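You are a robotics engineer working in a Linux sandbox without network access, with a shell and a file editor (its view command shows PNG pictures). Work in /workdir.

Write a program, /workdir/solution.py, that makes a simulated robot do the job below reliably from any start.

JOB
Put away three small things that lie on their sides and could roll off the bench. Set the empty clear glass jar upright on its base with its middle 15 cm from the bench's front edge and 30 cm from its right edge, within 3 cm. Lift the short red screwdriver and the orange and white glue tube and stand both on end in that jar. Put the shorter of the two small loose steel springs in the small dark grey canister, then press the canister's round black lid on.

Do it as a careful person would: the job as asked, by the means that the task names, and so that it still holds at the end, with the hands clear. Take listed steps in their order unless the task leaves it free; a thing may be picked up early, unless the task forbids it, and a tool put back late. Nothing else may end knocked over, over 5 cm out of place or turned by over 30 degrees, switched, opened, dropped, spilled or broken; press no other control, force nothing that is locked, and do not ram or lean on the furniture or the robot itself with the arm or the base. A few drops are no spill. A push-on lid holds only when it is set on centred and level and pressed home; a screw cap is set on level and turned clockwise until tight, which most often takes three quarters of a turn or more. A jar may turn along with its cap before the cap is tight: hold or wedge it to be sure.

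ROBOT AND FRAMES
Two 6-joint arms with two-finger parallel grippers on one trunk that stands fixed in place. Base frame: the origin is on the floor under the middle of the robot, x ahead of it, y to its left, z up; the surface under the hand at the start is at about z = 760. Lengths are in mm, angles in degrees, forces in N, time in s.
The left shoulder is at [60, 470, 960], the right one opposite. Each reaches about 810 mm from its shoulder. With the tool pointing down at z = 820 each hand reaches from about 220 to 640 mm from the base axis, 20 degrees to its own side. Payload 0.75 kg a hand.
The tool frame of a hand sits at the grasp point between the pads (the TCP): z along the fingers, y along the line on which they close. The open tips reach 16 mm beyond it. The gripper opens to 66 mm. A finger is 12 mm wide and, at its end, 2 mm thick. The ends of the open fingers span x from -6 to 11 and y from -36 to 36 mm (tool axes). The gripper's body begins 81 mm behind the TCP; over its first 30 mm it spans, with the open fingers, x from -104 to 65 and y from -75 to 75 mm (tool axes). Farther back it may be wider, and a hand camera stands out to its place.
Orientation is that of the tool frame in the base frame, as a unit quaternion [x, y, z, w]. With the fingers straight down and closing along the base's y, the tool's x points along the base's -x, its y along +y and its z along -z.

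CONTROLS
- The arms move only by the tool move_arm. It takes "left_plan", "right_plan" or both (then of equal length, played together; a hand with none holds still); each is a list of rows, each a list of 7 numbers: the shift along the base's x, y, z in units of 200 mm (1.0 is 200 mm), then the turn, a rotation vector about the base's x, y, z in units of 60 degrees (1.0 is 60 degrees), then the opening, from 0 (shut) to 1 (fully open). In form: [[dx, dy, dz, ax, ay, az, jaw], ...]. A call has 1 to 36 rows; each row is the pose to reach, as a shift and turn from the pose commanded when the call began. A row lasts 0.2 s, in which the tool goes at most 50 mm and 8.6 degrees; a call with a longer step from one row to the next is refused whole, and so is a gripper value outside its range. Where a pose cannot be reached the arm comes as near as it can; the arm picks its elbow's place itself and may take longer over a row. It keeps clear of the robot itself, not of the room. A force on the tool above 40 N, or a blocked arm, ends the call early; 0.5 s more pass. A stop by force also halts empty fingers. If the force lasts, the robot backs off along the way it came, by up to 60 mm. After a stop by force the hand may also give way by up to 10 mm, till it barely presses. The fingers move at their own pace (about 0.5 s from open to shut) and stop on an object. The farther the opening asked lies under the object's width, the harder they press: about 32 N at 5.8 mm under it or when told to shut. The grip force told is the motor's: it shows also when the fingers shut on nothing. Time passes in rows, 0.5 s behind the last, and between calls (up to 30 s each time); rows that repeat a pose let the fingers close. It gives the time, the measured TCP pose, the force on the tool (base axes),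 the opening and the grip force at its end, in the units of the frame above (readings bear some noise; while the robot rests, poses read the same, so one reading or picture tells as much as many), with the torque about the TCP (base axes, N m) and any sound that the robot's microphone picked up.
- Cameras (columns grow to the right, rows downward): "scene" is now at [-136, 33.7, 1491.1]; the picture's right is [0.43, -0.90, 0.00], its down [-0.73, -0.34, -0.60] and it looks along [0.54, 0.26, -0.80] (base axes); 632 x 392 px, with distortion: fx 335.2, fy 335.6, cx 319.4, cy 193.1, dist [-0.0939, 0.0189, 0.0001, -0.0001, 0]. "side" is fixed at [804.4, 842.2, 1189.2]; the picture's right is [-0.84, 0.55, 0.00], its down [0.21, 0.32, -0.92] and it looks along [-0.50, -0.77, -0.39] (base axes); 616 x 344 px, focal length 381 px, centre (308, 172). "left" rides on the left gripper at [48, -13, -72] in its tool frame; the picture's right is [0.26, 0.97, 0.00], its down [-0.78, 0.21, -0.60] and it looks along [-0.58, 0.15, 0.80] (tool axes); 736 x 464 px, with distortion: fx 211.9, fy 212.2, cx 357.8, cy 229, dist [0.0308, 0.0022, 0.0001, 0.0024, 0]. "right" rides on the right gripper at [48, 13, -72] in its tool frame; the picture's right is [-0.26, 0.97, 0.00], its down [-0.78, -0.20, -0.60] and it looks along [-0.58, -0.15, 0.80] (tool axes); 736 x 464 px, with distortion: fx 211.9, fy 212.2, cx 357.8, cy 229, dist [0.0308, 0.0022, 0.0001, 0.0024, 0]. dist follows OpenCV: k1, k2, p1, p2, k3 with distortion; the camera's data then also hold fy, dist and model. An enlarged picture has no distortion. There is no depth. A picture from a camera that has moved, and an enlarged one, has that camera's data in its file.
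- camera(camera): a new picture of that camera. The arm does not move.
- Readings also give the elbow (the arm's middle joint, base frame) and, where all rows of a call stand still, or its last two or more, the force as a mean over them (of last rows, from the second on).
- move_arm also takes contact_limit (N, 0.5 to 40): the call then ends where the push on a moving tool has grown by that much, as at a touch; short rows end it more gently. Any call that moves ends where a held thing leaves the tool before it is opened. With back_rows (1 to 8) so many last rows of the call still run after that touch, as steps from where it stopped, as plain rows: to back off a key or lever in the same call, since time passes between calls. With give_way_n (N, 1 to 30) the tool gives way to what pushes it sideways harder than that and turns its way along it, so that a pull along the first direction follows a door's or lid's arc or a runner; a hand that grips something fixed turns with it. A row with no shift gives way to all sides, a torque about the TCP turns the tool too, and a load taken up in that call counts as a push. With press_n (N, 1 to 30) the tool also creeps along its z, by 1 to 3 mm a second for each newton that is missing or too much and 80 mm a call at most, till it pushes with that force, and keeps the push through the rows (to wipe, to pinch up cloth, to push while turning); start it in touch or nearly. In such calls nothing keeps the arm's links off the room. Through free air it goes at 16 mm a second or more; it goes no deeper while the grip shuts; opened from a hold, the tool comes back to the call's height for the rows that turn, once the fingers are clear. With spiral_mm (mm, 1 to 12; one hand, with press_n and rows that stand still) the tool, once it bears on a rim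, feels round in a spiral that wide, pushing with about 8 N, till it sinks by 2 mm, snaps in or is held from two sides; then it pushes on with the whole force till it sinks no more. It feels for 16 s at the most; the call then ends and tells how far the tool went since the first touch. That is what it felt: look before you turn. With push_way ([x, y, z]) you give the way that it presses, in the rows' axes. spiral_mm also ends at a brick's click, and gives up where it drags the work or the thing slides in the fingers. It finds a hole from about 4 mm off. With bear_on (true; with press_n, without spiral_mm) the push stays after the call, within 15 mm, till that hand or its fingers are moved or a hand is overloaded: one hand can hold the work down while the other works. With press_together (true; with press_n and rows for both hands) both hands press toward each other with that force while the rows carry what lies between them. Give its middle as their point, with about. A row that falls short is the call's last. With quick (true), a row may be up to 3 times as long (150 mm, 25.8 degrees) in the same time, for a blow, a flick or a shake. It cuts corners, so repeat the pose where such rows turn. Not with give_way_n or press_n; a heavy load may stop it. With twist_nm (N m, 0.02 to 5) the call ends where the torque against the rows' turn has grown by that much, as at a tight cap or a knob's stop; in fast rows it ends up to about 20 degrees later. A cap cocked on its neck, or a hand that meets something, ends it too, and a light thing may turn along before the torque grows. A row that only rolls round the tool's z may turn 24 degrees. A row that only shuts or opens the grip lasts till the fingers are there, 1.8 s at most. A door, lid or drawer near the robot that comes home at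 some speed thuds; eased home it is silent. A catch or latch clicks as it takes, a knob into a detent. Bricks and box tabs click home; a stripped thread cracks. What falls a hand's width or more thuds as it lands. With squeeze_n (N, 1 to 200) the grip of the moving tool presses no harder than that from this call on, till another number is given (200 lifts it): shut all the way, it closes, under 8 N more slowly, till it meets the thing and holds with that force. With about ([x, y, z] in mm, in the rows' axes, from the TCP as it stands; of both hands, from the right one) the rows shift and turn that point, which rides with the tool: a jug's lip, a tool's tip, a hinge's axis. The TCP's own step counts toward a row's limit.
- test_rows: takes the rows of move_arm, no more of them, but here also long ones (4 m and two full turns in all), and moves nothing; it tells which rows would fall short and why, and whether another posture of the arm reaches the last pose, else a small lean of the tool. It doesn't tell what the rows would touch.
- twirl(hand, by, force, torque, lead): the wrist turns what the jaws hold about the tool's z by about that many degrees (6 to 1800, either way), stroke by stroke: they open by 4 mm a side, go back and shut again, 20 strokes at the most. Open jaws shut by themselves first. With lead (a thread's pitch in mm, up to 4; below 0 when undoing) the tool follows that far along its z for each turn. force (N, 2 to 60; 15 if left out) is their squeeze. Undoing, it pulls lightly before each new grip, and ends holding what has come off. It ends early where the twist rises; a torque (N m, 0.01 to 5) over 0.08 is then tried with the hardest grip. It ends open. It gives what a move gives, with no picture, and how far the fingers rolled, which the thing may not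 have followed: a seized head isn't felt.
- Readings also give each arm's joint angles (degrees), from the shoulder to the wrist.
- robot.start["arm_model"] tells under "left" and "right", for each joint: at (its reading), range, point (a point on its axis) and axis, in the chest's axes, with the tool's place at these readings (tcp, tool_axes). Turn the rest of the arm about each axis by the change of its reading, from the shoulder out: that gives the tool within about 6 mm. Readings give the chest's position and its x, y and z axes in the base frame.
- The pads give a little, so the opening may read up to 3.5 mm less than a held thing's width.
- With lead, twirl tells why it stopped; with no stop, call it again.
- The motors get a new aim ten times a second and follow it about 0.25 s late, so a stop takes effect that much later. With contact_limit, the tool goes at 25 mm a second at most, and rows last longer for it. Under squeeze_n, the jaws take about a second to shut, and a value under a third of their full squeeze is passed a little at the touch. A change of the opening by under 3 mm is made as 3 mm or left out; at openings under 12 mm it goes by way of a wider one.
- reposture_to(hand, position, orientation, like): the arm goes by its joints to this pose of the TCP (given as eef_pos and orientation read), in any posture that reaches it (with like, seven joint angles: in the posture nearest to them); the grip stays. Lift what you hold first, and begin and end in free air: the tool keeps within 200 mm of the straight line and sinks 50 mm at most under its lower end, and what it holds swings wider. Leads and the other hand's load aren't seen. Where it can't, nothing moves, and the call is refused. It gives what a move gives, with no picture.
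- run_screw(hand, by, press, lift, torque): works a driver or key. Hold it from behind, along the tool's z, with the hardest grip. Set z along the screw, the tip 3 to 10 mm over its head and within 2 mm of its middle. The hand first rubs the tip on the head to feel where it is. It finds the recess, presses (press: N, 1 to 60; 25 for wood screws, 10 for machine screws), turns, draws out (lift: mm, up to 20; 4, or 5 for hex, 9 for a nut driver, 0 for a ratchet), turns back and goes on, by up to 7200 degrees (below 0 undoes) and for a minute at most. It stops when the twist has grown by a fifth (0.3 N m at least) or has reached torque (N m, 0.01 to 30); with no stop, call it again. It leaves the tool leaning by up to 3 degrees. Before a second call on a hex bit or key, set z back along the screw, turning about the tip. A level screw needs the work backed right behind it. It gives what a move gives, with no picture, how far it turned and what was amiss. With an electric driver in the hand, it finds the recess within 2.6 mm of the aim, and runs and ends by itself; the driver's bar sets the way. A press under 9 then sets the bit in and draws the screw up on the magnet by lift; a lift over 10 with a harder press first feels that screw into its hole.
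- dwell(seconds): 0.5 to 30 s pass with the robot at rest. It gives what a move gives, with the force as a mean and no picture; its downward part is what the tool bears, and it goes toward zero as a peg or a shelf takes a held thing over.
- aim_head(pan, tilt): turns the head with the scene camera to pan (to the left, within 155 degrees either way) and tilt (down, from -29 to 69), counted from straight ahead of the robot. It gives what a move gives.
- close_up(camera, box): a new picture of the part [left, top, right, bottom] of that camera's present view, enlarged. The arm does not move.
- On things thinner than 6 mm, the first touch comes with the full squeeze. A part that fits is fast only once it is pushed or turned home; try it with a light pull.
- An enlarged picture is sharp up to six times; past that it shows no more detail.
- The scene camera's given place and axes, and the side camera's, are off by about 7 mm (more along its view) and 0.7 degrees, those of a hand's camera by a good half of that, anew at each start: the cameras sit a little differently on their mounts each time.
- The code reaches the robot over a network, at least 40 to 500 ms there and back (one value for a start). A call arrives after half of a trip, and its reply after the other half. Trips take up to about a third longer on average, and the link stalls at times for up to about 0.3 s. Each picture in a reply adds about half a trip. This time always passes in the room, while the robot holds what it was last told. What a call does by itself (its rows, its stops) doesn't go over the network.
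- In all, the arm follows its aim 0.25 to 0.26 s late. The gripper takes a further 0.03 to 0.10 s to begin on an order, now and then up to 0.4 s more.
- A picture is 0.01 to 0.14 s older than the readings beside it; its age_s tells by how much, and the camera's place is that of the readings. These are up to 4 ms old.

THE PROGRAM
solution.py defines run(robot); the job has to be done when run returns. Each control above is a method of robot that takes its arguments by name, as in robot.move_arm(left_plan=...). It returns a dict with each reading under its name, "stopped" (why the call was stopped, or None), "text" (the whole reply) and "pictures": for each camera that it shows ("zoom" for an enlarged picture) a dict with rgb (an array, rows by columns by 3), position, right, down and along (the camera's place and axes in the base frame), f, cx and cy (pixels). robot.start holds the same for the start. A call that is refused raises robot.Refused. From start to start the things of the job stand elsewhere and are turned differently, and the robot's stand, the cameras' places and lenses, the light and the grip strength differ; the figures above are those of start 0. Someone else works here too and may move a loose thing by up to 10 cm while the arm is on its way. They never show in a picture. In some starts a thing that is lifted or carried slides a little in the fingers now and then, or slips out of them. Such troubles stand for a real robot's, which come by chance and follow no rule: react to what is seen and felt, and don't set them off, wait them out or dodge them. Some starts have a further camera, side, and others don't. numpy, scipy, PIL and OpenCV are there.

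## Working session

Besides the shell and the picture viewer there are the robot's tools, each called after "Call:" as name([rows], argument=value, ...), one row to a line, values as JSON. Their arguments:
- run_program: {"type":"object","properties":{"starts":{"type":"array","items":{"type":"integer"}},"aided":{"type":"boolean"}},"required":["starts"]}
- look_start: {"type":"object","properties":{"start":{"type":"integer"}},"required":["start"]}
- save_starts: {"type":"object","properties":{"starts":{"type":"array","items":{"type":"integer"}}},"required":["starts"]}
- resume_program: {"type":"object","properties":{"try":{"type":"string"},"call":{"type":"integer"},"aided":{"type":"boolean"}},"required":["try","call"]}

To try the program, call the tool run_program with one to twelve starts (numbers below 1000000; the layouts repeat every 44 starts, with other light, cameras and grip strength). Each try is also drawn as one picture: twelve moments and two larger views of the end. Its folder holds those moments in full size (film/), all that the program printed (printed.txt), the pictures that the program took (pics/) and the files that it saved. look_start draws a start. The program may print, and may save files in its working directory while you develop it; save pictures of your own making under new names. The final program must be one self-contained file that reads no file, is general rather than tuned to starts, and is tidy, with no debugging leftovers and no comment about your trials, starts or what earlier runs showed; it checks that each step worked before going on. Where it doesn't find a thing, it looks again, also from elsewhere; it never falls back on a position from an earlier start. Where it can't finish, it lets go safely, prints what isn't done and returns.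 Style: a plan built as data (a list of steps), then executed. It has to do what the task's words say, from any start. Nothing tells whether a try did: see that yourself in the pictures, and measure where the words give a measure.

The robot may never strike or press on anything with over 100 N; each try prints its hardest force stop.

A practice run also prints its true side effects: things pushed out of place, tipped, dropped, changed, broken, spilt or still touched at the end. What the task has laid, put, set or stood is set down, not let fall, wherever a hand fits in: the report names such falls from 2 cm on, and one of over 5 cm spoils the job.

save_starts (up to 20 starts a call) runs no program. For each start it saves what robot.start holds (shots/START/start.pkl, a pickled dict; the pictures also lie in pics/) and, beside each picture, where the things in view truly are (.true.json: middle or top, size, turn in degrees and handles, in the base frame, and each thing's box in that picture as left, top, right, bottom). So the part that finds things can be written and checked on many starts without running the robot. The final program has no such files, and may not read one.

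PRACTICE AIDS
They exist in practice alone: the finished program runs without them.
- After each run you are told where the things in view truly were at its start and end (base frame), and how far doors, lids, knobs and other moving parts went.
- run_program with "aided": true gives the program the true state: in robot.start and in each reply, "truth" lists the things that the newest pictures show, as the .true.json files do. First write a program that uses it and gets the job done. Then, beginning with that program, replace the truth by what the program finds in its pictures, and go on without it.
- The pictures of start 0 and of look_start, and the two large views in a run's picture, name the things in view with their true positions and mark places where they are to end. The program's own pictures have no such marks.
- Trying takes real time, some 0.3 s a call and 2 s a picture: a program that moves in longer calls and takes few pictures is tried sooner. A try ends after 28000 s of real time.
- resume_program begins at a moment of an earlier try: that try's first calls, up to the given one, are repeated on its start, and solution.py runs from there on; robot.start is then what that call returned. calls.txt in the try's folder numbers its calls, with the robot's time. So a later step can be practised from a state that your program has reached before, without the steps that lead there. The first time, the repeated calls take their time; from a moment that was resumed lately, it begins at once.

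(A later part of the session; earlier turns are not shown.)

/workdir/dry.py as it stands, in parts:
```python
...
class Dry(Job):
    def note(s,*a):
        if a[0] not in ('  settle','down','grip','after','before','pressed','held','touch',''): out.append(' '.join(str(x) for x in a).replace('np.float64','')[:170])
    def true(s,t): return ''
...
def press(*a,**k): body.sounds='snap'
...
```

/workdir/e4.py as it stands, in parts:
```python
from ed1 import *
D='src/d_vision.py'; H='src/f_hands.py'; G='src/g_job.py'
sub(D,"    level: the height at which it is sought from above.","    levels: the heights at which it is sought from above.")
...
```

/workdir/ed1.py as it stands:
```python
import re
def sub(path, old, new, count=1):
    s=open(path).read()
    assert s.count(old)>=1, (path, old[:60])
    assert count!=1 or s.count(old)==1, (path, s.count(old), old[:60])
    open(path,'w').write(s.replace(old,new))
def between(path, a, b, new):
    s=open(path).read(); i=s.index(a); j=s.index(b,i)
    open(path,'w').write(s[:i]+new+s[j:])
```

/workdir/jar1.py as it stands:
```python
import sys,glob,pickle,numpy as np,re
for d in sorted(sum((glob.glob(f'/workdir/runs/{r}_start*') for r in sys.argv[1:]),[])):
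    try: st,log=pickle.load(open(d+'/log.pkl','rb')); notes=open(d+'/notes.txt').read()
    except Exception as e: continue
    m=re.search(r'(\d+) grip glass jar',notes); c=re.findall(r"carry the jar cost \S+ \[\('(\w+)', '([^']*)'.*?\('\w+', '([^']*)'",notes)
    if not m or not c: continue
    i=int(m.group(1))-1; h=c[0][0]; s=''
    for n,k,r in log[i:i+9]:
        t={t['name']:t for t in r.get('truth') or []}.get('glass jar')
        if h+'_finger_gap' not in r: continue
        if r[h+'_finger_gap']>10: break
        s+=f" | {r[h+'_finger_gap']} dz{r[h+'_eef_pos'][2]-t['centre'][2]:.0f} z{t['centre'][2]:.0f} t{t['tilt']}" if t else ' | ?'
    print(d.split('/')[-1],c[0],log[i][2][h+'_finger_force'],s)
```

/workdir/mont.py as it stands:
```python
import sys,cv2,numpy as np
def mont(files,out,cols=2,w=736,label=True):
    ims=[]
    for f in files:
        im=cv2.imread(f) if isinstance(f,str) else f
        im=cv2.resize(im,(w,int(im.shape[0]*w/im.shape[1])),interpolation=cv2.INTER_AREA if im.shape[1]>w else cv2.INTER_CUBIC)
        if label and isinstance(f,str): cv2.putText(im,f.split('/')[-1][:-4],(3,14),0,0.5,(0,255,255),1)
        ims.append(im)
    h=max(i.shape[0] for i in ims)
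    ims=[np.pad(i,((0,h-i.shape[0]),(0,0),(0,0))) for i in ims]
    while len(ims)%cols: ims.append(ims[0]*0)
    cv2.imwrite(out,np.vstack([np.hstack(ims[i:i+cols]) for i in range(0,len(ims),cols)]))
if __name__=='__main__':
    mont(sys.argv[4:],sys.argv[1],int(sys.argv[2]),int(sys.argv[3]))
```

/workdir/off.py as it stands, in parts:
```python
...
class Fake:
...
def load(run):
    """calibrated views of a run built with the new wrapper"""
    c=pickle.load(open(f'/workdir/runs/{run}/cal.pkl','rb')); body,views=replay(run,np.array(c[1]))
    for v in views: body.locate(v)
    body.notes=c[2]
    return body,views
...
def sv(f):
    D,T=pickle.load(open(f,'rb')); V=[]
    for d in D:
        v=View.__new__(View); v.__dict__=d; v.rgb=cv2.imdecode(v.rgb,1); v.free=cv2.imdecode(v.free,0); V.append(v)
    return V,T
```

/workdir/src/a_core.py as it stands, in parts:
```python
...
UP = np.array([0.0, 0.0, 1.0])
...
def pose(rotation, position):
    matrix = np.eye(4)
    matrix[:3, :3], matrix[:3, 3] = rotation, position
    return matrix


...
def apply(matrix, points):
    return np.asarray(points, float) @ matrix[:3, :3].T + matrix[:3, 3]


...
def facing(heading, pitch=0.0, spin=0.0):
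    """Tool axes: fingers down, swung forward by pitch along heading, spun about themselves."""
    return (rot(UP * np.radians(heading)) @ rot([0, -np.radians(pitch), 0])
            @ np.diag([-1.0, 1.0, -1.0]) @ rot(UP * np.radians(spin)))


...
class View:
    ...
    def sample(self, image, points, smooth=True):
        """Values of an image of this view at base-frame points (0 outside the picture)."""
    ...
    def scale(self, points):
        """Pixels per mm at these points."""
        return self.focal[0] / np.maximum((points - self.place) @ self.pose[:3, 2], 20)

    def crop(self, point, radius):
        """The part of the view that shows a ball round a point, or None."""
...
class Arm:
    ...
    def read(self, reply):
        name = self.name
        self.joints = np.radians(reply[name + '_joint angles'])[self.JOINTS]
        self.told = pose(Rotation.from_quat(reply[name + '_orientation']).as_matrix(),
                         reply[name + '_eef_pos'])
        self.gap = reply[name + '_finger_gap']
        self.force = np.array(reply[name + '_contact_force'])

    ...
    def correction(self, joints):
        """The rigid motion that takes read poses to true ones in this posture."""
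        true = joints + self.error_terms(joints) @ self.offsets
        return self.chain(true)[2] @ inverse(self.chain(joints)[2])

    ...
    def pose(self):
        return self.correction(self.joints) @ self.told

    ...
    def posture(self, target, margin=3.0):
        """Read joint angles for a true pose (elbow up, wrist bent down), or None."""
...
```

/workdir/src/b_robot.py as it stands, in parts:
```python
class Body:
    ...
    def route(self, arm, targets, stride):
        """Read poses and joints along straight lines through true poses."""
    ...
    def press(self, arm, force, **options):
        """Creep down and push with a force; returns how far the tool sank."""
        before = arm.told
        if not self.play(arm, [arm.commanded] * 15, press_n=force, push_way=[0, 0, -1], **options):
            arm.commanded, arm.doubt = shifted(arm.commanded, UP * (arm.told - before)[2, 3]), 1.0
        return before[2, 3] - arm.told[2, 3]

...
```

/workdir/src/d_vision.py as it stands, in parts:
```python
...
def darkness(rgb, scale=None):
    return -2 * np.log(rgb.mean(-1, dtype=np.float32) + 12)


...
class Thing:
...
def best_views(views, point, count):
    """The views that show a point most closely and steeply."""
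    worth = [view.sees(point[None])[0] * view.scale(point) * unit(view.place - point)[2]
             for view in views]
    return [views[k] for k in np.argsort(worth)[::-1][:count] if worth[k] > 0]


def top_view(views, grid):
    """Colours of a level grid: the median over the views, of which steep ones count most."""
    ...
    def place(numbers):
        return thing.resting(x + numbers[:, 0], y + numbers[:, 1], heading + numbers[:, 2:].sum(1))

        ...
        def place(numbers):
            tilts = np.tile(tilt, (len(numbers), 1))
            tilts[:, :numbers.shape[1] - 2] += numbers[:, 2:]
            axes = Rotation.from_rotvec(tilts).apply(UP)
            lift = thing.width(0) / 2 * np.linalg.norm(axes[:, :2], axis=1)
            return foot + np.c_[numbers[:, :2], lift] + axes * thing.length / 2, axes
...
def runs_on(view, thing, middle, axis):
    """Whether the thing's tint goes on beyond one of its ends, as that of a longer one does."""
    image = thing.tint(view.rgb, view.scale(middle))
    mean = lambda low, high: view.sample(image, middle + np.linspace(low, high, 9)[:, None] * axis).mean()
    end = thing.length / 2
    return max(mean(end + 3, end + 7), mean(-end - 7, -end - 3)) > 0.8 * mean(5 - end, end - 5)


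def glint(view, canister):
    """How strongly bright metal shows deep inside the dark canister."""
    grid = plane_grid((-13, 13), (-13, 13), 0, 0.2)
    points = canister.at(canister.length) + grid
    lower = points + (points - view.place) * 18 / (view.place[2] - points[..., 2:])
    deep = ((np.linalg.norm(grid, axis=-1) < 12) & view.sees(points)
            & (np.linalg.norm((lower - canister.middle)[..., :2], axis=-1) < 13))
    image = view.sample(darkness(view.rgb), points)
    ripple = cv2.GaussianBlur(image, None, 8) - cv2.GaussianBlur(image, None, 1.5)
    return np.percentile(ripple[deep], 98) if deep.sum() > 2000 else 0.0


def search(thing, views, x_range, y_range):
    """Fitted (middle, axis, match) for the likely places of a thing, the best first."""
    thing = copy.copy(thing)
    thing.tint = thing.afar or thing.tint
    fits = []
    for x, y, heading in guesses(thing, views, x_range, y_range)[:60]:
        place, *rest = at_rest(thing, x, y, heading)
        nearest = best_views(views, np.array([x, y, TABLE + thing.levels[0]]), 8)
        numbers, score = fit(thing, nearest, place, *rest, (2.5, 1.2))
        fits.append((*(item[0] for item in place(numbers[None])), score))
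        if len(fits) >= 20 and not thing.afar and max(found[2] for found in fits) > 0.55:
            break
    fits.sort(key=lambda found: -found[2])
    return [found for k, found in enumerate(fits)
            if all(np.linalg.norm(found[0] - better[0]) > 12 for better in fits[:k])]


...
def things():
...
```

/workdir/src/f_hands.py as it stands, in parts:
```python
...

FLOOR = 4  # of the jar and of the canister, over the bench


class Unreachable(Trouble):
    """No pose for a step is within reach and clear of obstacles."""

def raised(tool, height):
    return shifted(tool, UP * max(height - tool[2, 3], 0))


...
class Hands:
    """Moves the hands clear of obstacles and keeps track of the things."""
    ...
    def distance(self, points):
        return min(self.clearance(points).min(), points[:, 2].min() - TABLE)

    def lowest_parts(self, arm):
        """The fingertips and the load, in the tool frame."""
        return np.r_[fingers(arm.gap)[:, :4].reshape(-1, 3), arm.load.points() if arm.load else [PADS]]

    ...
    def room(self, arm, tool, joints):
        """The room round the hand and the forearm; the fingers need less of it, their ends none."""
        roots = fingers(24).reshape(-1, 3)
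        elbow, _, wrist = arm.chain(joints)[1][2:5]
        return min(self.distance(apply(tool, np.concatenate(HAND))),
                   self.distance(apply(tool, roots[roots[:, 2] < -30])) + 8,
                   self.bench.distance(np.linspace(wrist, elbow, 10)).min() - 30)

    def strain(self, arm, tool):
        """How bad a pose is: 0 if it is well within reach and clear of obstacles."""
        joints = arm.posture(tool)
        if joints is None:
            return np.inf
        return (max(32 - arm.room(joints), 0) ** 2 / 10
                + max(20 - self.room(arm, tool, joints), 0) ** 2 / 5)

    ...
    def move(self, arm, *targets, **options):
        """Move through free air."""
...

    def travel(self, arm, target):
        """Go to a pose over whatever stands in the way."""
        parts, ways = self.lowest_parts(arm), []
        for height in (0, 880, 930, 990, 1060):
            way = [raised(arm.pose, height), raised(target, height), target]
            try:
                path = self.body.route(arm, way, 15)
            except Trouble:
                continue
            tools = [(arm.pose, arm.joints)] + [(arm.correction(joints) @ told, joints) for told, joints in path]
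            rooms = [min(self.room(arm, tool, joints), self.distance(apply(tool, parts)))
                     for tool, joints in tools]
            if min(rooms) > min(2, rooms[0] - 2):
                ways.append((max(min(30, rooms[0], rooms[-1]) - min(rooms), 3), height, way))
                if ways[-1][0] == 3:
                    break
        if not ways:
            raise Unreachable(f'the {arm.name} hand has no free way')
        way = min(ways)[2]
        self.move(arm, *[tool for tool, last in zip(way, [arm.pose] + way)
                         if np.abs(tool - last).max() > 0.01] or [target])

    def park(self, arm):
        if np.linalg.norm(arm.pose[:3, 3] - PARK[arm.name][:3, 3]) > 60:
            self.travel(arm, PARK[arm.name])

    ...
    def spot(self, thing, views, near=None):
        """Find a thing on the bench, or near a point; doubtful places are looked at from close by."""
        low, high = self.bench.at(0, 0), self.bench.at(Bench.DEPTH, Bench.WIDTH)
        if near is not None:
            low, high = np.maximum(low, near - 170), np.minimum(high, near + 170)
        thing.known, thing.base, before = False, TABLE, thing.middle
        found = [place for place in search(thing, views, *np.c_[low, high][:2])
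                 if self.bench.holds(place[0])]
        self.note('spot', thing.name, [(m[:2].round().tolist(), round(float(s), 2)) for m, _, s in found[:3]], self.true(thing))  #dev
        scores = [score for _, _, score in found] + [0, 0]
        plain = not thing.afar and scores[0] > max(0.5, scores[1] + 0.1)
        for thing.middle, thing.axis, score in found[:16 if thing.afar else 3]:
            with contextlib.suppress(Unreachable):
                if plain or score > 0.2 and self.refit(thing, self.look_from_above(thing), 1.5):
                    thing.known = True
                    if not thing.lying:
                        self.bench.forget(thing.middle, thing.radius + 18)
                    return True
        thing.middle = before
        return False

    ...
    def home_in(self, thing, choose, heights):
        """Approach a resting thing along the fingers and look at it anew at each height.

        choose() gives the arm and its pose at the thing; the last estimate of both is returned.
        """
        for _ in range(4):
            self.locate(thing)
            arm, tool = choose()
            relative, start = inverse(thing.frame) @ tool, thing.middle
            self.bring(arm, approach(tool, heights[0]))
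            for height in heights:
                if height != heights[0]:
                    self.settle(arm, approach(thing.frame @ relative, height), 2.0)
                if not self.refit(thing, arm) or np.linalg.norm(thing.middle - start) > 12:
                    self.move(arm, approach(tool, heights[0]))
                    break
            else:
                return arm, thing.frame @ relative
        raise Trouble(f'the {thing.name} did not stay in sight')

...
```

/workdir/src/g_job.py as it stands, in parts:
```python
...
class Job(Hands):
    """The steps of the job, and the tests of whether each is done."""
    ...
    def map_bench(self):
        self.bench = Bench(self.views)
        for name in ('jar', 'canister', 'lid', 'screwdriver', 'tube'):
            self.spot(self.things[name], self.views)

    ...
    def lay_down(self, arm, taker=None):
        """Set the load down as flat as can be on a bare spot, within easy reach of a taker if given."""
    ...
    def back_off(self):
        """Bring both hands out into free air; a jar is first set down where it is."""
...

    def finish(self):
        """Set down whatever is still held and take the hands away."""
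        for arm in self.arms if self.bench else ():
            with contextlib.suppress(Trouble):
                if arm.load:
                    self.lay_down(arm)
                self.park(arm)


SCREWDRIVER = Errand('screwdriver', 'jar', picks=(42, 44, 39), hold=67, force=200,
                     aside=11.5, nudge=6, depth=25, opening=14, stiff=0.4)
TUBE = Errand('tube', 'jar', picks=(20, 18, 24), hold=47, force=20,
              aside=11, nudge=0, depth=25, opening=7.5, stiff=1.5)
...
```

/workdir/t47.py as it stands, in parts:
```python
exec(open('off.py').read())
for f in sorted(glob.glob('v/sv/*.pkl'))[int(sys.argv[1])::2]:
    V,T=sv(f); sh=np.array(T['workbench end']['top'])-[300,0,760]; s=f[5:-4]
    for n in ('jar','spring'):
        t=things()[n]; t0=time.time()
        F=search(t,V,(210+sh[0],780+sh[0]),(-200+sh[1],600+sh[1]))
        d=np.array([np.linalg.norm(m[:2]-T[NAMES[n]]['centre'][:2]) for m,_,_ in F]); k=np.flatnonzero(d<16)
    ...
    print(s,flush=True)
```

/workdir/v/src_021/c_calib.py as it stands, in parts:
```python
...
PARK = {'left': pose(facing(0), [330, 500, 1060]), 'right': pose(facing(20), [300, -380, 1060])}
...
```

View /workdir/v/a.png

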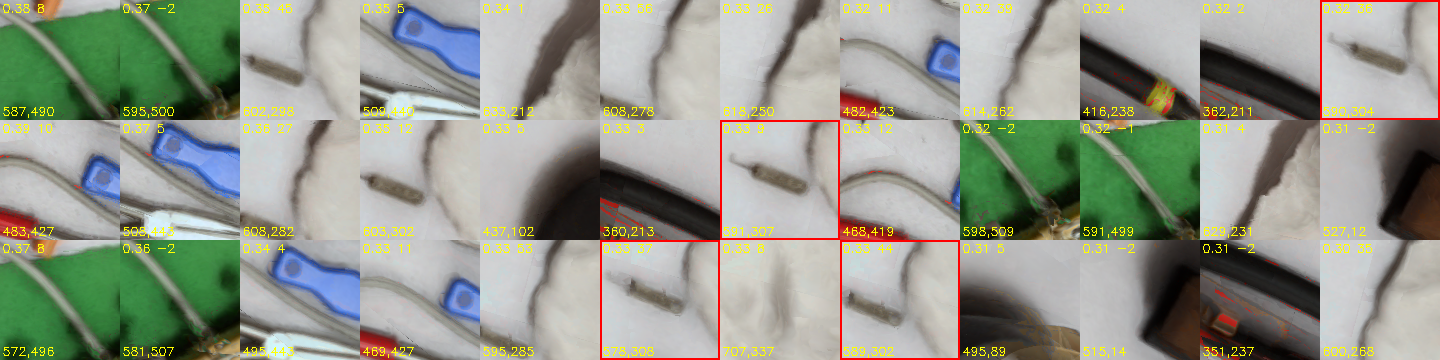

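View /workdir/v/b.png

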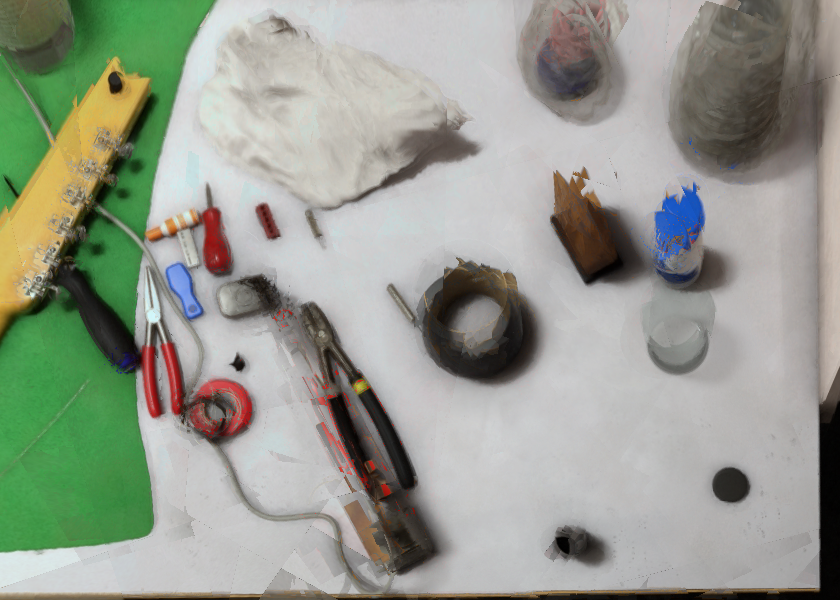

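```bash
cd /workdir && export OMP_NUM_THREADS=1 && cat > t49.py <<'EOF'
exec(open('off.py').read())
def iso(views,thing,m,a,tint):
    out=[]
    side=np.cross(UP,a)
    for view in best_views(views,m,5):
        c=view.crop(m,45)
        if c is None: continue
        image=tint(c.rgb,c.scale(m))
        inner=c.sample(image,m+np.linspace(-8,8,9)[:,None]*a).mean()
        ang=np.linspace(0,2*np.pi,24,endpoint=False)
        ring=m+np.cos(ang)[:,None]*a*20+np.sin(ang)[:,None]*side*9.5
        r=c.sample(image,ring)
        out.append((inner-np.percentile(r,92),inner-np.median(r)))
    return np.median(out,0)
for f in sorted(glob.glob('v/sv/*.pkl'))[int(sys.argv[1])::2]:
    V,T=sv(f); sh=np.array(T['workbench end']['top'])-[300,0,760]; s=f[5:-4]
    t=things()['spring']
    F=search(t,V,(210+sh[0],780+sh[0]),(-200+sh[1],600+sh[1]))
    tt=copy.copy(t); tt.tint=t.afar
    d=np.array([np.linalg.norm(m[:2]-T['short spring']['centre'][:2]) for m,_,_ in F]); true=d<16
    S=np.array([x[2] for x in F])
    ro=np.array([np.mean([runs_on(v,tt,m,a) for v in best_views(V,m,3)] or [1]) for m,a,_ in F])
    I=np.array([iso(V,t,m,a,darkness) if best_views(V,m,5) else (0,0) for m,a,_ in F])
    def rk(x): o=np.argsort(-x); k=np.flatnonzero(true[o]); return (int(k[0]),round(float(x[true].max()),2),round(float(x[~true].max()),2)) if len(k) else None
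    print(s,'plain',rk(S),'runs',rk(S-0.15*ro),'iso',rk(I[:,0]),'both',rk(S+0.3*np.clip(I[:,0],-0.3,0.5)),flush=True)
EOF
(python3 t49.py 0 > v/o0.txt & python3 t49.py 1 > v/o1.txt; wait); cat v/o0.txt v/o1.txt
```

```text
022_start100 plain (1, 0.38, 0.38) runs (9, 0.23, 0.34) iso (0, 0.43, 0.35) both (0, 0.5, 0.44)
022_start102 plain (1, 0.39, 0.39) runs (8, 0.24, 0.33) iso (1, 0.17, 0.22) both (0, 0.44, 0.39)
022_start104 plain (0, 0.5, 0.41) runs (0, 0.4, 0.35) iso (0, 0.57, 0.35) both (0, 0.65, 0.47)
022_start106 plain (0, 0.39, 0.38) runs (3, 0.29, 0.37) iso (0, 1.17, 0.47) both (0, 0.54, 0.49)
022_start108 plain (0, 0.43, 0.43) runs (1, 0.33, 0.35) iso (0, 0.87, 0.59) both (0, 0.58, 0.42)
022_start110 plain (0, 0.44, 0.41) runs (1, 0.34, 0.35) iso (0, 0.94, 0.48) both (0, 0.59, 0.5)
023_start112 plain (0, 0.43, 0.39) runs (0, 0.38, 0.3) iso (0, 0.65, 0.23) both (0, 0.58, 0.42)
023_start114 plain (6, 0.33, 0.39) runs (6, 0.23, 0.3) iso (0, 0.44, 0.22) both (0, 0.46, 0.39)
023_start116 plain (0, 0.39, 0.38) runs (2, 0.26, 0.33) iso (0, 0.15, 0.01) both (0, 0.44, 0.38)
023_start118 plain (0, 0.46, 0.39) runs (1, 0.31, 0.35) iso (0, 0.52, 0.15) both (0, 0.61, 0.42)
023_start120 plain (2, 0.36, 0.39) runs (6, 0.26, 0.34) iso (3, 0.25, 0.39) both (1, 0.44, 0.45)
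023_start122 plain (0, 0.46, 0.42) runs (0, 0.41, 0.34) iso (0, 0.63, 0.32) both (0, 0.61, 0.44)
022_start101 plain (0, 0.47, 0.4) runs (0, 0.32, 0.31) iso (0, 0.88, 0.48) both (0, 0.62, 0.5)
022_start103 plain (2, 0.36, 0.39) runs (4, 0.25, 0.34) iso (0, 0.43, 0.3) both (0, 0.49, 0.39)
022_start105 plain (2, 0.37, 0.38) runs (3, 0.29, 0.32) iso (0, 0.61, 0.53) both (0, 0.49, 0.49)
022_start107 plain (11, 0.32, 0.38) runs (1, 0.27, 0.28) iso (0, 0.47, 0.22) both (0, 0.46, 0.39)
022_start109 plain (1, 0.42, 0.44) runs (0, 0.42, 0.39) iso (0, 0.51, 0.35) both (0, 0.57, 0.46)
022_start111 plain (0, 0.49, 0.4) runs (0, 0.34, 0.33) iso (0, 0.93, 0.38) both (0, 0.64, 0.47)
023_start113 plain (1, 0.36, 0.37) runs (5, 0.25, 0.35) iso (0, 0.81, 0.44) both (0, 0.5, 0.46)
023_start115 plain (1, 0.4, 0.4) runs (2, 0.28, 0.33) iso (0, 0.99, 0.4) both (0, 0.55, 0.45)
023_start117 plain (0, 0.45, 0.37) runs (1, 0.35, 0.36) iso (0, 1.18, 0.34) both (0, 0.6, 0.46)
023_start119 plain (0, 0.4, 0.4) runs (4, 0.25, 0.29) iso (0, 0.68, 0.63) both (0, 0.55, 0.45)
023_start121 plain (0, 0.39, 0.38) runs (6, 0.24, 0.3) iso (0, 0.86, 0.29) both (0, 0.54, 0.34)
023_start123 plain (5, 0.33, 0.37) runs (1, 0.28, 0.31) iso (9, -0.11, 0.43) both (7, 0.3, 0.41)
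```

```bash
cd /workdir && export OMP_NUM_THREADS=1 && cat > e5.py <<'EOF'
from ed1 import *
D='src/d_vision.py'
sub(D,"def glint(",'''def stands_alone(views, thing, middle, axis):
    """By how much a lying thing is darker than all round it, as a piece of cable is not."""
    angles = np.arange(24)[:, None] * np.pi / 12
    ring = (np.cos(angles) * axis * (thing.length / 2 + 7)
            + np.sin(angles) * np.cross(UP, axis) * (thing.radius + 5))
    body, round_it = (darkness(top_view(views, middle + points)[0])
                      for points in (np.linspace(-axis, axis, 9) * thing.length / 3, ring))
    return body.mean() - np.percentile(round_it, 92)


def glint(''')
sub(D,"""        fits.append((*(item[0] for item in place(numbers[None])), score))
""","""        middle, axis = (item[0] for item in place(numbers[None]))
        if thing.afar and nearest:
            score += 0.3 * np.clip(stands_alone(nearest, thing, middle, axis), -0.3, 0.5)
        fits.append((middle, axis, score))
""")
EOF
python3 e5.py; sed -i "s/for n in ('jar','spring')/for n in ('spring',)/" t47.py; (python3 t47.py 0 > v/o0.txt & python3 t47.py 1 > v/o1.txt; wait); cat v/o0.txt v/o1.txt
```

```text
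022_start100 spring rank 0 score 0.53 others [0.44, 0.41, 0.38] 8s
022_start102 spring rank 0 score 0.54 others [0.38, 0.36, 0.36] 8s
022_start104 spring rank 0 score 0.65 others [0.54, 0.48, 0.45] 8s
022_start106 spring rank 0 score 0.54 others [0.48, 0.43, 0.35] 8s
022_start108 spring rank 0 score 0.58 others [0.47, 0.45, 0.41] 6s
022_start110 spring rank 0 score 0.59 others [0.51, 0.47, 0.37] 8s
023_start112 spring rank 0 score 0.58 others [0.46, 0.45, 0.41] 8s
023_start114 spring rank 0 score 0.48 others [0.41, 0.4, 0.4] 8s
023_start116 spring rank 0 score 0.54 others [0.4, 0.36, 0.35] 8s
023_start118 spring rank 0 score 0.61 others [0.51, 0.42, 0.35] 8s
023_start120 spring rank 0 score 0.51 others [0.44, 0.41, 0.38] 8s
023_start122 spring rank 0 score 0.61 others [0.45, 0.38, 0.38] 8s
022_start101 spring rank 0 score 0.62 others [0.48, 0.37, 0.37] 8s
022_start103 spring rank 0 score 0.51 others [0.49, 0.42, 0.4] 8s
022_start105 spring rank 0 score 0.49 others [0.49, 0.42, 0.41] 8s
022_start107 spring rank 1 score 0.47 others [0.48, 0.44, 0.38] 8s
022_start109 spring rank 0 score 0.57 others [0.52, 0.46, 0.39] 6s
022_start111 spring rank 0 score 0.61 others [0.51, 0.41, 0.37] 8s
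023_start113 spring rank 0 score 0.50 others [0.48, 0.4, 0.4] 8s
023_start115 spring rank 0 score 0.55 others [0.5, 0.45, 0.38] 8s
023_start117 spring rank 0 score 0.60 others [0.51, 0.47, 0.46] 8s
023_start119 spring rank 0 score 0.55 others [0.45, 0.4, 0.39] 8s
023_start121 spring rank 0 score 0.54 others [0.35, 0.33, 0.31] 8s
023_start123 spring rank 0 score 0.48 others [0.42, 0.41] 8s
```

```bash
cd /workdir && export OMP_NUM_THREADS=1 && sed -i 's/found\[:16 if thing.afar/found[:10 if thing.afar/' src/f_hands.py && cat > t50.py <<'EOF'
exec(open('off.py').read())
body,views=load('023_start120')
V=[v for v in views if 104<v.index<178 and (v.zoom or v.camera!='scene')]
V=[v for v in views if v.index<76 and (v.zoom or v.camera!='scene')]
J=Job(Fake(body.robot.start)); J.body=body; J.arms=list(body.arms.values()); J.views=V
Hands.note=lambda s,*a:None; Hands.true=lambda s,t:''; Hands.angles=lambda s,t:''
J.map_bench()
arm=body.arms['right']; print(arm.pose[:3,3],arm.gap,np.degrees(arm.joints))
target=PARK['right']
for height in (0,880,930,990,1060):
    way=[raised(arm.pose,height),raised(target,height),target]
    try: path=body.route(arm,way,15)
    except Trouble as e: print(height,e); continue
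    tools=[(arm.pose,arm.joints)]+[(arm.correction(j)@t,j) for t,j in path]
    print(height,[round(J.room(arm,t,j)) for t,j in tools],[round(J.distance(apply(t,J.lowest_parts(arm)))) for t,j in tools])
pickle.dump((J.bench.__dict__),open('v/b120.pkl','wb'))
EOF
python3 t50.py
```

```text
[ 605.8 -100.7  942.6] 0.0 [ 44.5  54.9  33.5 -38.2  69.3  65.1]
0 [31, 31, 24, 17, 10, 2, 3, 8, 10, 6, 6, 6, 7, 12, 12, 15, 19, 24, 32, 44, 54, 62, 71, 81, 93, 103, 111, 117, 123, 129, 136, 136] [68, 68, 78, 72, 62, 53, 43, 33, 23, 14, 4, -2, -3, -2, 6, 15, 25, 34, 44, 53, 62, 72, 81, 92, 104, 116, 129, 142, 156, 170, 183, 183]
880 [31, 31, 24, 17, 10, 2, 3, 8, 10, 6, 6, 6, 7, 12, 12, 15, 19, 24, 32, 44, 54, 62, 71, 81, 93, 103, 111, 117, 123, 129, 136, 136] [68, 68, 78, 72, 62, 53, 43, 33, 23, 14, 4, -2, -3, -2, 6, 15, 25, 34, 44, 53, 62, 72, 81, 92, 104, 116, 129, 142, 156, 170, 183, 183]
930 [31, 31, 24, 17, 10, 2, 3, 8, 10, 6, 6, 6, 7, 12, 12, 15, 19, 24, 32, 44, 54, 62, 71, 81, 93, 103, 111, 117, 123, 129, 136, 136] [68, 68, 78, 72, 62, 53, 43, 33, 23, 14, 4, -2, -3, -2, 6, 15, 25, 34, 44, 53, 62, 72, 81, 92, 104, 116, 129, 142, 156, 170, 183, 183]
990 the right hand cannot reach [ 606. -101.  990.]
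1060 the right hand cannot reach [ 606. -101. 1060.]
```

```bash
cd /workdir && export OMP_NUM_THREADS=1 && cat > e6.py <<'EOF'
from ed1 import *
H='src/f_hands.py'; G='src/g_job.py'
between(H,"    def travel(","    def park(",'''    def ways_to(self, arm, target, *via):
        """(cost, height, poses) for the free ways to a pose: straight, or higher up."""
        parts, ways = self.lowest_parts(arm), []
        for height in (0, 880, 930, 990, 1060):
            way = [raised(arm.pose, height), *via, raised(target, height), target]
            try:
                path = self.body.route(arm, way, 15)
            except Trouble:
                continue
            tools = [(arm.correction(joints) @ told, joints) for told, joints in path]
            rooms = [min(self.room(arm, tool, joints), self.distance(apply(tool, parts)))
                     for tool, joints in [(arm.pose, arm.joints)] + tools]
            if min(rooms) > min(2, rooms[0] - 2):
                ways.append((max(min(30, rooms[0], rooms[-1]) - min(rooms), 3), height, way))
                if ways[-1][0] == 3:
                    break
        return ways

    def travel(self, arm, target):
        """Go to a pose over, or else round, whatever stands in the way."""
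        ways = self.ways_to(arm, target) or self.ways_to(arm, target, HUB[arm.name])
        if not ways:
            raise Unreachable(f'the {arm.name} hand has no free way')
        way = min(ways)[2]
        self.move(arm, *[tool for tool, last in zip(way, [arm.pose] + way)
                         if np.abs(tool - last).max() > 0.01] or [target])

''')
sub(H,"over the bench\n\n\nclass Unreachable","""over the bench
HUB = {'left': pose(facing(-20), [350, 330, 1040]), 'right': pose(facing(50), [300, -60, 1040])}


class Unreachable""")
EOF
python3 e6.py; cat >> t50.py <<'EOF'
print([(round(c),h) for c,h,w in J.ways_to(arm,target,HUB['right'])])
for a in J.arms: print(a.room(a.posture(HUB[a.name])), J.strain(a,HUB[a.name]))
EOF
python3 t50.py | tail -3; grep -h "jar down" runs/023*/notes.txt; for s in 116 118 121; do grep -A3 "jar down" runs/023_start$s/notes.txt; done
```

```text
[(3, 0)]
40.87252769010754 0.0
31.723618623338304 0.007638666536541443
98 jar down [424.0, 102.0, 793.0] tilt 0 [ -7.8 -15.2   6.4] 2.1
98 jar down [362.0, 103.0, 794.0] tilt 3 [2.1 4.6 7.6] 4.1
96 jar down [361.0, 101.0, 795.0] tilt 4 [-1.9 -3.6  6.6] 5.5
116 jar down [363.0, 94.0, 804.0] tilt 3 [ 0.7 -0.9  6. ] 4.0
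99 jar down [365.0, 96.0, 806.0] tilt 4 [ 2.  -4.1  5.2] 3.8
97 jar down [366.0, 55.0, 794.0] tilt 3 [-4.3 -6.8  5.7] 3.6
97 jar down [364.0, 146.0, 807.0] tilt 2 [ 3.5 -3.4  6.7] 4.3
96 jar down [362.0, 103.0, 793.0] tilt 1 [ -3.1 -10.    6.6] 4.6
98 jar down [362.0, 95.0, 808.0] tilt 3 [ 1.9 -3.4  4.6] 5.0
102 jar down [356.0, 104.0, 793.0] tilt 1 [ -6.1 -14.9   5.2] 5.4
97 jar down [358.0, 100.0, 793.0] tilt 0 [-2.2 -6.2  6.4] 4.8
99 jar down [365.0, 96.0, 806.0] tilt 4 [ 2.  -4.1  5.2] 3.8
103 refit glass jar 0.43 by [  1.6   0.1 -12.2] vs truth [-3.0, 0.1, 0.5] tilt 0/0
103 == stand the screwdriver in the jar
103 take the screwdriver cost 40 False
97 jar down [364.0, 146.0, 807.0] tilt 2 [ 3.5 -3.4  6.7] 4.3
101 refit glass jar 0.49 by [  5.4  -3.5 -15. ] vs truth [6.9, -2.9, 0.5] tilt 0/0
101 == stand the screwdriver in the jar
101 take the screwdriver cost 40 False
98 jar down [362.0, 95.0, 808.0] tilt 3 [ 1.9 -3.4  4.6] 5.0
102 refit glass jar 0.43 by [  4.1   2.8 -14. ] vs truth [2.6, 5.7, 0.5] tilt 0/0
102 == stand the screwdriver in the jar
102 take the screwdriver cost 40 False
```

```bash
cd /workdir && export OMP_NUM_THREADS=1 && cat lg.py | head -30; python3 lg.py 023_start116 left 92 102 'glass jar'; python3 lg.py 023_start121 left 92 101 'glass jar'; python3 lg.py 023_start119 right 90 99 'glass jar';  python3 jar1.py 022 023
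```

```text
import pickle,sys,numpy as np
np.set_printoptions(precision=1,suppress=True,linewidth=220)
st,log=pickle.load(open(f'/workdir/runs/{sys.argv[1]}/log.pkl','rb')); h=sys.argv[2]; names=sys.argv[5:]
for i in range(int(sys.argv[3]),min(int(sys.argv[4]),len(log))):
    n,k,r=log[i]; tr={t['name']:t for t in r.get('truth') or []}
    s=f'{i} {n[:8]} '+str({a:(len(b) if 'plan' in a else b) for a,b in k.items() if a!='box'})
    if h+'_eef_pos' in r: s+=f" t{r['t']} {r[h+'_eef_pos']} F{r[h+'_contact_force']} gap {r[h+'_finger_gap']} {r[h+'_finger_force']}"
    if r.get('stopped'): s+=' STOP '+r['stopped']
    if 'text' in r: s+=' '+' '.join(l for l in r['text'].split('\n') if 'heard' in l)
    for x in names:
        if x in tr: s+=f" |{x[:8]} {[int(c) for c in tr[x]['centre']]} {tr[x].get('tilt')}"
    print(s)
92 move_arm {'left_plan': 2} t271.8 [361.4, -58.0, 855.2] F[2.4, -1.6, -8.9] gap 19.9 0.1 |glass ja [388, -41, 792] 0
93 move_arm {'left_plan': 3} t273.5 [361.5, -57.0, 829.4] F[2.6, -6.1, 5.0] gap 19.9 0.1 |glass ja [388, -41, 792] 0
94 move_arm {'left_plan': 2} t274.8 [362.1, -56.8, 827.1] F[-9.5, 19.6, 2.6] gap 19.9 0.0 |glass ja [388, -41, 792] 0
95 move_arm {'left_plan': 2, 'squeeze_n': 200} t276.6 [362.6, -57.5, 827.5] F[-4.0, 8.1, 5.5] gap 3.8 26.8 |glass ja [389, -41, 794] 3
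96 move_arm {'left_plan': 3} t278.1 [362.9, -59.5, 842.8] F[-1.6, 2.8, -11.5] gap 3.8 27.0 |glass ja [390, -43, 809] 3
97 move_arm {'left_plan': 10} t281.1 [335.9, 80.7, 846.9] F[8.9, -15.1, -6.8] gap 3.8 26.5 |glass ja [361, 100, 813] 3
98 move_arm {'left_plan': 15, 'press_n': 2, 'push_way': [0, 0, -1]} t285.0 [338.6, 78.4, 839.8] F[2.0, -4.1, 5.2] gap 3.8 27.1 |glass ja [365, 96, 806] 4
99 move_arm {'left_plan': 2} t286.5 [339.9, 78.6, 839.2] F[2.8, -4.2, 6.0] gap 17.6 0.0 |glass ja [365, 97, 792] 0
100 move_arm {'left_plan': 4} t288.2 [339.5, 79.3, 854.1] F[-1.6, 3.1, -10.3] gap 17.6 0.0 |glass ja [365, 97, 792] 0
101 move_arm {'left_plan': 3} t289.9 [320.2, 103.1, 904.9] F[8.9, -12.8, -4.5] gap 17.6 0.1 |glass ja [365, 97, 792] 0
92 move_arm {'left_plan': 2} t249.5 [361.1, -76.0, 858.2] F[-8.7, 15.5, 1.0] gap 20.1 0.1 |glass ja [390, -56, 792] 0
93 move_arm {'left_plan': 3} t250.9 [361.1, -74.6, 827.1] F[2.9, -4.6, 5.3] gap 20.1 0.1 |glass ja [390, -56, 792] 0
94 move_arm {'left_plan': 2, 'squeeze_n': 200} t252.2 [360.9, -74.5, 826.8] F[1.8, -4.4, 5.6] gap 5.0 31.4 |glass ja [389, -54, 794] 2
95 move_arm {'left_plan': 3} t253.7 [360.5, -73.3, 840.7] F[-1.6, 2.4, -9.9] gap 5.0 31.7 |glass ja [388, -53, 808] 2
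96 move_arm {'left_plan': 10} t256.5 [332.8, 76.2, 847.4] F[8.0, -14.0, -6.2] gap 5.0 30.8 |glass ja [358, 99, 815] 2
97 move_arm {'left_plan': 15, 'press_n': 2, 'push_way': [0, 0, -1]} t260.2 [335.2, 72.9, 840.3] F[1.9, -3.4, 4.6] gap 5.0 31.2 |glass ja [362, 95, 808] 3
98 move_arm {'left_plan': 2} t262.4 [335.2, 74.5, 839.5] F[0.1, 4.0, -1.1] gap 18.8 0.0 |glass ja [367, 96, 792] 0
99 move_arm {'left_plan': 4} t263.9 [335.8, 74.5, 854.3] F[-1.6, 1.5, -9.5] gap 18.8 0.1 |glass ja [367, 96, 792] 0
100 move_arm {'left_plan': 3} t265.3 [316.7, 99.3, 905.4] F[8.0, -11.8, -4.8] gap 18.8 0.0 |glass ja [367, 96, 792] 0
90 move_arm {'right_plan': 5} t260.4 [374.6, -63.1, 850.5] F[-8.1, -10.9, 3.4] gap 19.9 0.1 |glass ja [398, -83, 792] 0
91 move_arm {'right_plan': 3} t261.9 [375.0, -64.2, 824.0] F[0.6, 1.2, 6.1] gap 19.9 0.1 |glass ja [398, -83, 792] 0
92 move_arm {'right_plan': 2, 'squeeze_n': 200} t263.4 [374.6, -63.8, 823.7] F[0.8, 2.4, 5.5] gap 4.6 24.5 |glass ja [396, -83, 793] 1
93 move_arm {'right_plan': 3} t265.0 [375.0, -62.2, 842.6] F[2.5, 2.0, -8.9] gap 4.6 23.8 |glass ja [397, -81, 812] 1
94 move_arm {'right_plan': 12} t268.4 [335.5, 112.4, 838.7] F[-9.3, -20.4, 0.9] gap 4.6 23.9 |glass ja [360, 99, 808] 1
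95 move_arm {'right_plan': 15, 'press_n': 2, 'push_way': [0, 0, -1]} t272.2 [336.2, 116.4, 823.9] F[-3.1, -10.0, 6.6] gap 4.6 23.7 |glass ja [362, 103, 793] 1
96 move_arm {'right_plan': 2} t274.5 [335.8, 116.5, 823.9] F[1.7, 4.8, -0.9] gap 18.4 0.0 |glass ja [362, 103, 792] 0
97 move_arm {'right_plan': 4} t276.2 [335.8, 115.7, 843.9] F[-0.3, -1.0, -8.3] gap 18.4 0.1 |glass ja [362, 103, 792] 0
98 move_arm {'right_plan': 3} t277.7 [319.5, 84.6, 894.5] F[9.0, 19.3, -4.8] gap 18.4 0.1 |glass ja [362, 103, 792] 0
022_start100 ('right', 'h45 p35 r0', 'h62 p35 r0') 32.8  | 5.2 dz29 z793 t2 | 5.2 dz28 z810 t2 | 5.2 dz28 z811 t2 | 5.2 dz28 z801 t2 | 5.2 dz29 z793 t2
022_start101 ('left', 'h-59 p30 r0', 'h-51 p30 r0') 32.6  | 4.4 dz28 z793 t1 | 4.4 dz28 z804 t1 | 4.4 dz29 z813 t1 | 4.4 dz29 z804 t1 | 4.4 dz29 z793 t1
022_start102 ('right', 'h49 p40 r0', 'h62 p40 r0') 33.2  | 5.5 dz33 z794 t4 | 5.5 dz33 z808 t3 | 2.9 dz51 z794 t1 | 2.7 dz51 z793 t1 | 2.7 dz50 z794 t2 | 2.7 dz50 z794 t3 | 2.7 dz50 z794 t4
022_start103 ('right', 'h49 p40 r0', 'h62 p40 r0') 31.5  | 5.5 dz34 z793 t1 | 5.5 dz35 z807 t2 | 5.5 dz36 z811 t1 | 5.5 dz36 z800 t1 | 5.5 dz36 z793 t1
022_start104 ('left', 'h-51 p25 r0', 'h-46 p25 r0') 33.4  | 4.2 dz28 z793 t1 | 4.2 dz28 z807 t1 | 3.9 dz28 z814 t1 | 3.9 dz28 z803 t2 | 3.9 dz28 z794 t2
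022_start105 ('right', 'h47 p40 r0', 'h63 p40 r0') 33.0  | 5.4 dz34 z793 t2 | 5.4 dz34 z806 t2 | 4.6 dz35 z809 t6 | 4.6 dz34 z798 t6 | 4.6 dz34 z796 t7
022_start106 ('right', 'h45 p40 r0', 'h62 p40 r0') 32.8  | 6.0 dz27 z794 t3 | 5.8 dz27 z810 t3 | 5.8 dz28 z809 t2 | 5.8 dz28 z800 t2 | 5.8 dz29 z793 t2
022_start107 ('left', 'h-57 p40 r0', 'h-26 p40 r0') 21.0  | 5.5 dz30 z796 t9 | 3.9 dz31 z808 t11 | 3.9 dz29 z815 t13 | 3.9 dz29 z805 t13 | 3.9 dz29 z798 t13
022_start109 ('left', 'h-57 p40 r0', 'h-26 p40 r0') 19.9  | 5.4 dz27 z794 t3 | 2.0 dz46 z793 t1 | 2.0 dz51 z793 t2 | 2.0 dz48 z794 t3 | 2.0 dz47 z795 t5 | 2.4 dz46 z794 t4 | 2.4 dz43 z797 t10
022_start110 ('left', 'h-56 p30 r0', 'h-51 p30 r0') 32.9  | 4.5 dz31 z793 t1 | 4.3 dz31 z807 t0 | 4.3 dz33 z812 t1 | 4.3 dz33 z801 t1 | 4.3 dz33 z793 t1
022_start111 ('left', 'h-51 p30 r0', 'h-47 p30 r0') 33.4  | 3.6 dz34 z793 t1 | 3.6 dz34 z805 t1 | 3.6 dz34 z811 t1 | 3.6 dz35 z801 t1 | 3.6 dz34 z793 t1
023_start112 ('right', 'h44 p40 r0', 'h57 p40 r0') 25.7  | 5.7 dz31 z794 t4 | 2.3 dz49 z793 t1 | 2.1 dz48 z793 t1 | 2.1 dz47 z793 t0
023_start113 ('right', 'h48 p35 r0', 'h62 p35 r0') 31.8  | 4.1 dz29 z794 t2 | 4.1 dz29 z809 t2 | 4.1 dz28 z811 t3 | 4.1 dz28 z794 t3
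023_start114 ('right', 'h21 p40 r0', 'h62 p40 r0') 33.0  | 6.1 dz30 z794 t2 | 6.1 dz29 z810 t3 | 5.5 dz25 z811 t3 | 5.5 dz24 z795 t4
023_start115 ('right', 'h22 p40 r0', 'h62 p40 r0') 0.0 
023_start116 ('left', 'h-57 p30 r0', 'h-51 p30 r0') 26.8  | 3.8 dz34 z794 t3 | 3.8 dz34 z809 t3 | 3.8 dz34 z813 t3 | 3.8 dz34 z806 t4
023_start117 ('right', 'h44 p30 r0', 'h60 p30 r0') 27.0  | 3.8 dz36 z793 t2 | 3.6 dz36 z810 t3 | 3.6 dz35 z808 t3 | 3.6 dz35 z794 t3
023_start118 ('left', 'h-53 p25 r0', 'h-46 p25 r0') 25.1  | 4.3 dz30 z793 t0 | 4.3 dz31 z809 t0 | 4.3 dz31 z813 t0 | 4.3 dz30 z807 t2
023_start119 ('right', 'h49 p35 r0', 'h62 p35 r0') 24.5  | 4.6 dz31 z793 t1 | 4.6 dz31 z812 t1 | 4.6 dz31 z808 t1 | 4.6 dz31 z793 t1
023_start121 ('left', 'h-57 p30 r0', 'h-50 p30 r0') 31.4  | 5.0 dz33 z794 t2 | 5.0 dz33 z808 t2 | 5.0 dz32 z815 t2 | 5.0 dz32 z808 t3
023_start122 ('right', 'h20 p40 r0', 'h62 p40 r0') 33.0  | 5.4 dz31 z793 t1 | 5.4 dz31 z810 t1 | 5.4 dz29 z806 t0 | 5.4 dz29 z793 t1
023_start123 ('right', 'h21 p40 r0', 'h63 p40 r0') 31.3  | 4.8 dz34 z793 t1 | 4.8 dz34 z805 t1 | 4.7 dz36 z807 t1 | 4.8 dz36 z793 t0
```

```bash
cd /workdir && grep -h " touch [lr]" runs/02[23]*/notes.txt | awk '{print $3,$4}' | tr '\n' ';'; grep -n "press(" src/*
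```

```text
left 0.7;right 0.9;left 3.2;right 3.9;left -1.3;right 0.7;left -3.3;right -1.4;left 1.2;right 0.9;left -2.7;right -3.1;left -0.7;right 2.3;left -0.6;right -2.6;left 1.7;right 3.7;left -1.7;right 0.2;left 0.1;right 3.9;left -0.2;right 2.1;left 0.1;right 0.5;left -0.6;right -0.5;left 1.2;right 2.4;left 0.3;right 1.5;left -0.6;right 0.8;left 0.1;right -0.4;left -0.1;right 1.6;left -0.7;right -0.6;left -0.8;right -0.0;left 0.7;right -0.9;left 1.3;right 2.8;left -1.6;right -1.5;src/b_robot.py:135:    def press(self, arm, force, **options):
src/f_hands.py:273:            with contextlib.suppress(Unreachable):
src/f_hands.py:291:            with contextlib.suppress(Unreachable):
src/g_job.py:57:        self.body.press(arm, 3)
src/g_job.py:143:        self.body.press(arm, 2)
src/g_job.py:248:        with contextlib.suppress(Unreachable):
src/g_job.py:477:            with contextlib.suppress(Trouble):
src/g_job.py:488:            with contextlib.suppress(Trouble):
```

```bash
cd /workdir && export OMP_NUM_THREADS=1 && cat > e7.py <<'EOF'
from ed1 import *
H='src/f_hands.py'; G='src/g_job.py'; B='src/b_robot.py'
sub(B,"def press(self, arm, force, **options):","def press(self, arm, force):")
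sub(B,"push_way=[0, 0, -1], **options):","push_way=[0, 0, -1]):")
sub(G,"""        self.body.press(arm, 2)
        self.note('jar down', self.true(self.things['jar']), arm.force, arm.gap)  #dev
""","""        for _ in range(4):
            sunk = self.body.press(arm, 3)
            self.note('jar down', round(sunk, 1), self.true(self.things['jar']), arm.force, arm.gap)  #dev
            if sunk < 3:
                break
""")
between(G,"    def finish(self):","\n\nSCREWDRIVER",'''    def finish(self):
        """Set down whatever is still held and take the hands away."""
        for arm in self.arms if self.bench else ():
            for _ in range(3):
                with contextlib.suppress(Trouble):
                    if arm.load:
                        self.lay_down(arm)
                    self.park(arm)
                    break
                self.failures += 2
                self.back_off()
''')
EOF
python3 e7.py; sed -i 's/^def press(\*a,\*\*k): body.sounds=.snap.$/def press(*a,**k): body.sounds="snap"; return 0/' dry.py; python3 dry.py 0 0 | tail -22; python3 build.py
```

```text
look at the glass jar cost 3.0 [('left', 'h-52 p0 r0', 34, 86)]
== stand the glue tube in the jar True 8s
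take the short spring cost 40 False
take the short spring cost 11.7 [('left', 'h21 p10 r0', 23, 16)]
reach into the canister cost 0.0 [('right', 'h68 p12 r0', 40, 60)]
take the short spring cost 11.7 [('left', 'h21 p10 r0', 23, 16)]
take the short spring cost 11.7 [('left', 'h21 p10 r0', 23, 16)]
pass the short spring on cost 0.7 [('left', 'h-90 p56 r0', 48, 36), ('right', 'h90 p56 r0', 49, 18)]
reach into the canister cost 1.6 [('right', 'h68 p12 r0', 40, 60)]
look at the canister cost 1.9 [('right', 'h68 p12 r0', 40, 101)]
reach into the canister cost 0.0 [('right', 'h68 p12 r0', 40, 60)]
look at the canister cost 1.7 [('right', 'h68 p0 r0', 30, 84)]
== put the short spring in the canister True 1s
bring the lid to the canister cost 0.0 [('right', 'h54 p0 r0', 35, 36), ('right', 'h68 p0 r0', 34, 63)]
reach the canister cost 0.1 [('right', 'h53 p-0 r0', 34, 65)]
look at the canister cost 1.9 [('right', 'h53 p-0 r0', 28, 56)]
reach the canister cost 0.0 [('right', 'h53 p-0 r0', 34, 65)]
  push 8 snap 0 [-0.  0. -3.] [6.1 3.4 0.5] 35.4  vessel 
look at the canister lid cost 1.5 [('right', 'h68 p0 r0', 31, 96)]
== press the lid on the canister True 1s
look at the glass jar cost 5.2 [('left', 'h-52 p0 r0', 34, 86)]
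== look over the result True 0s
```

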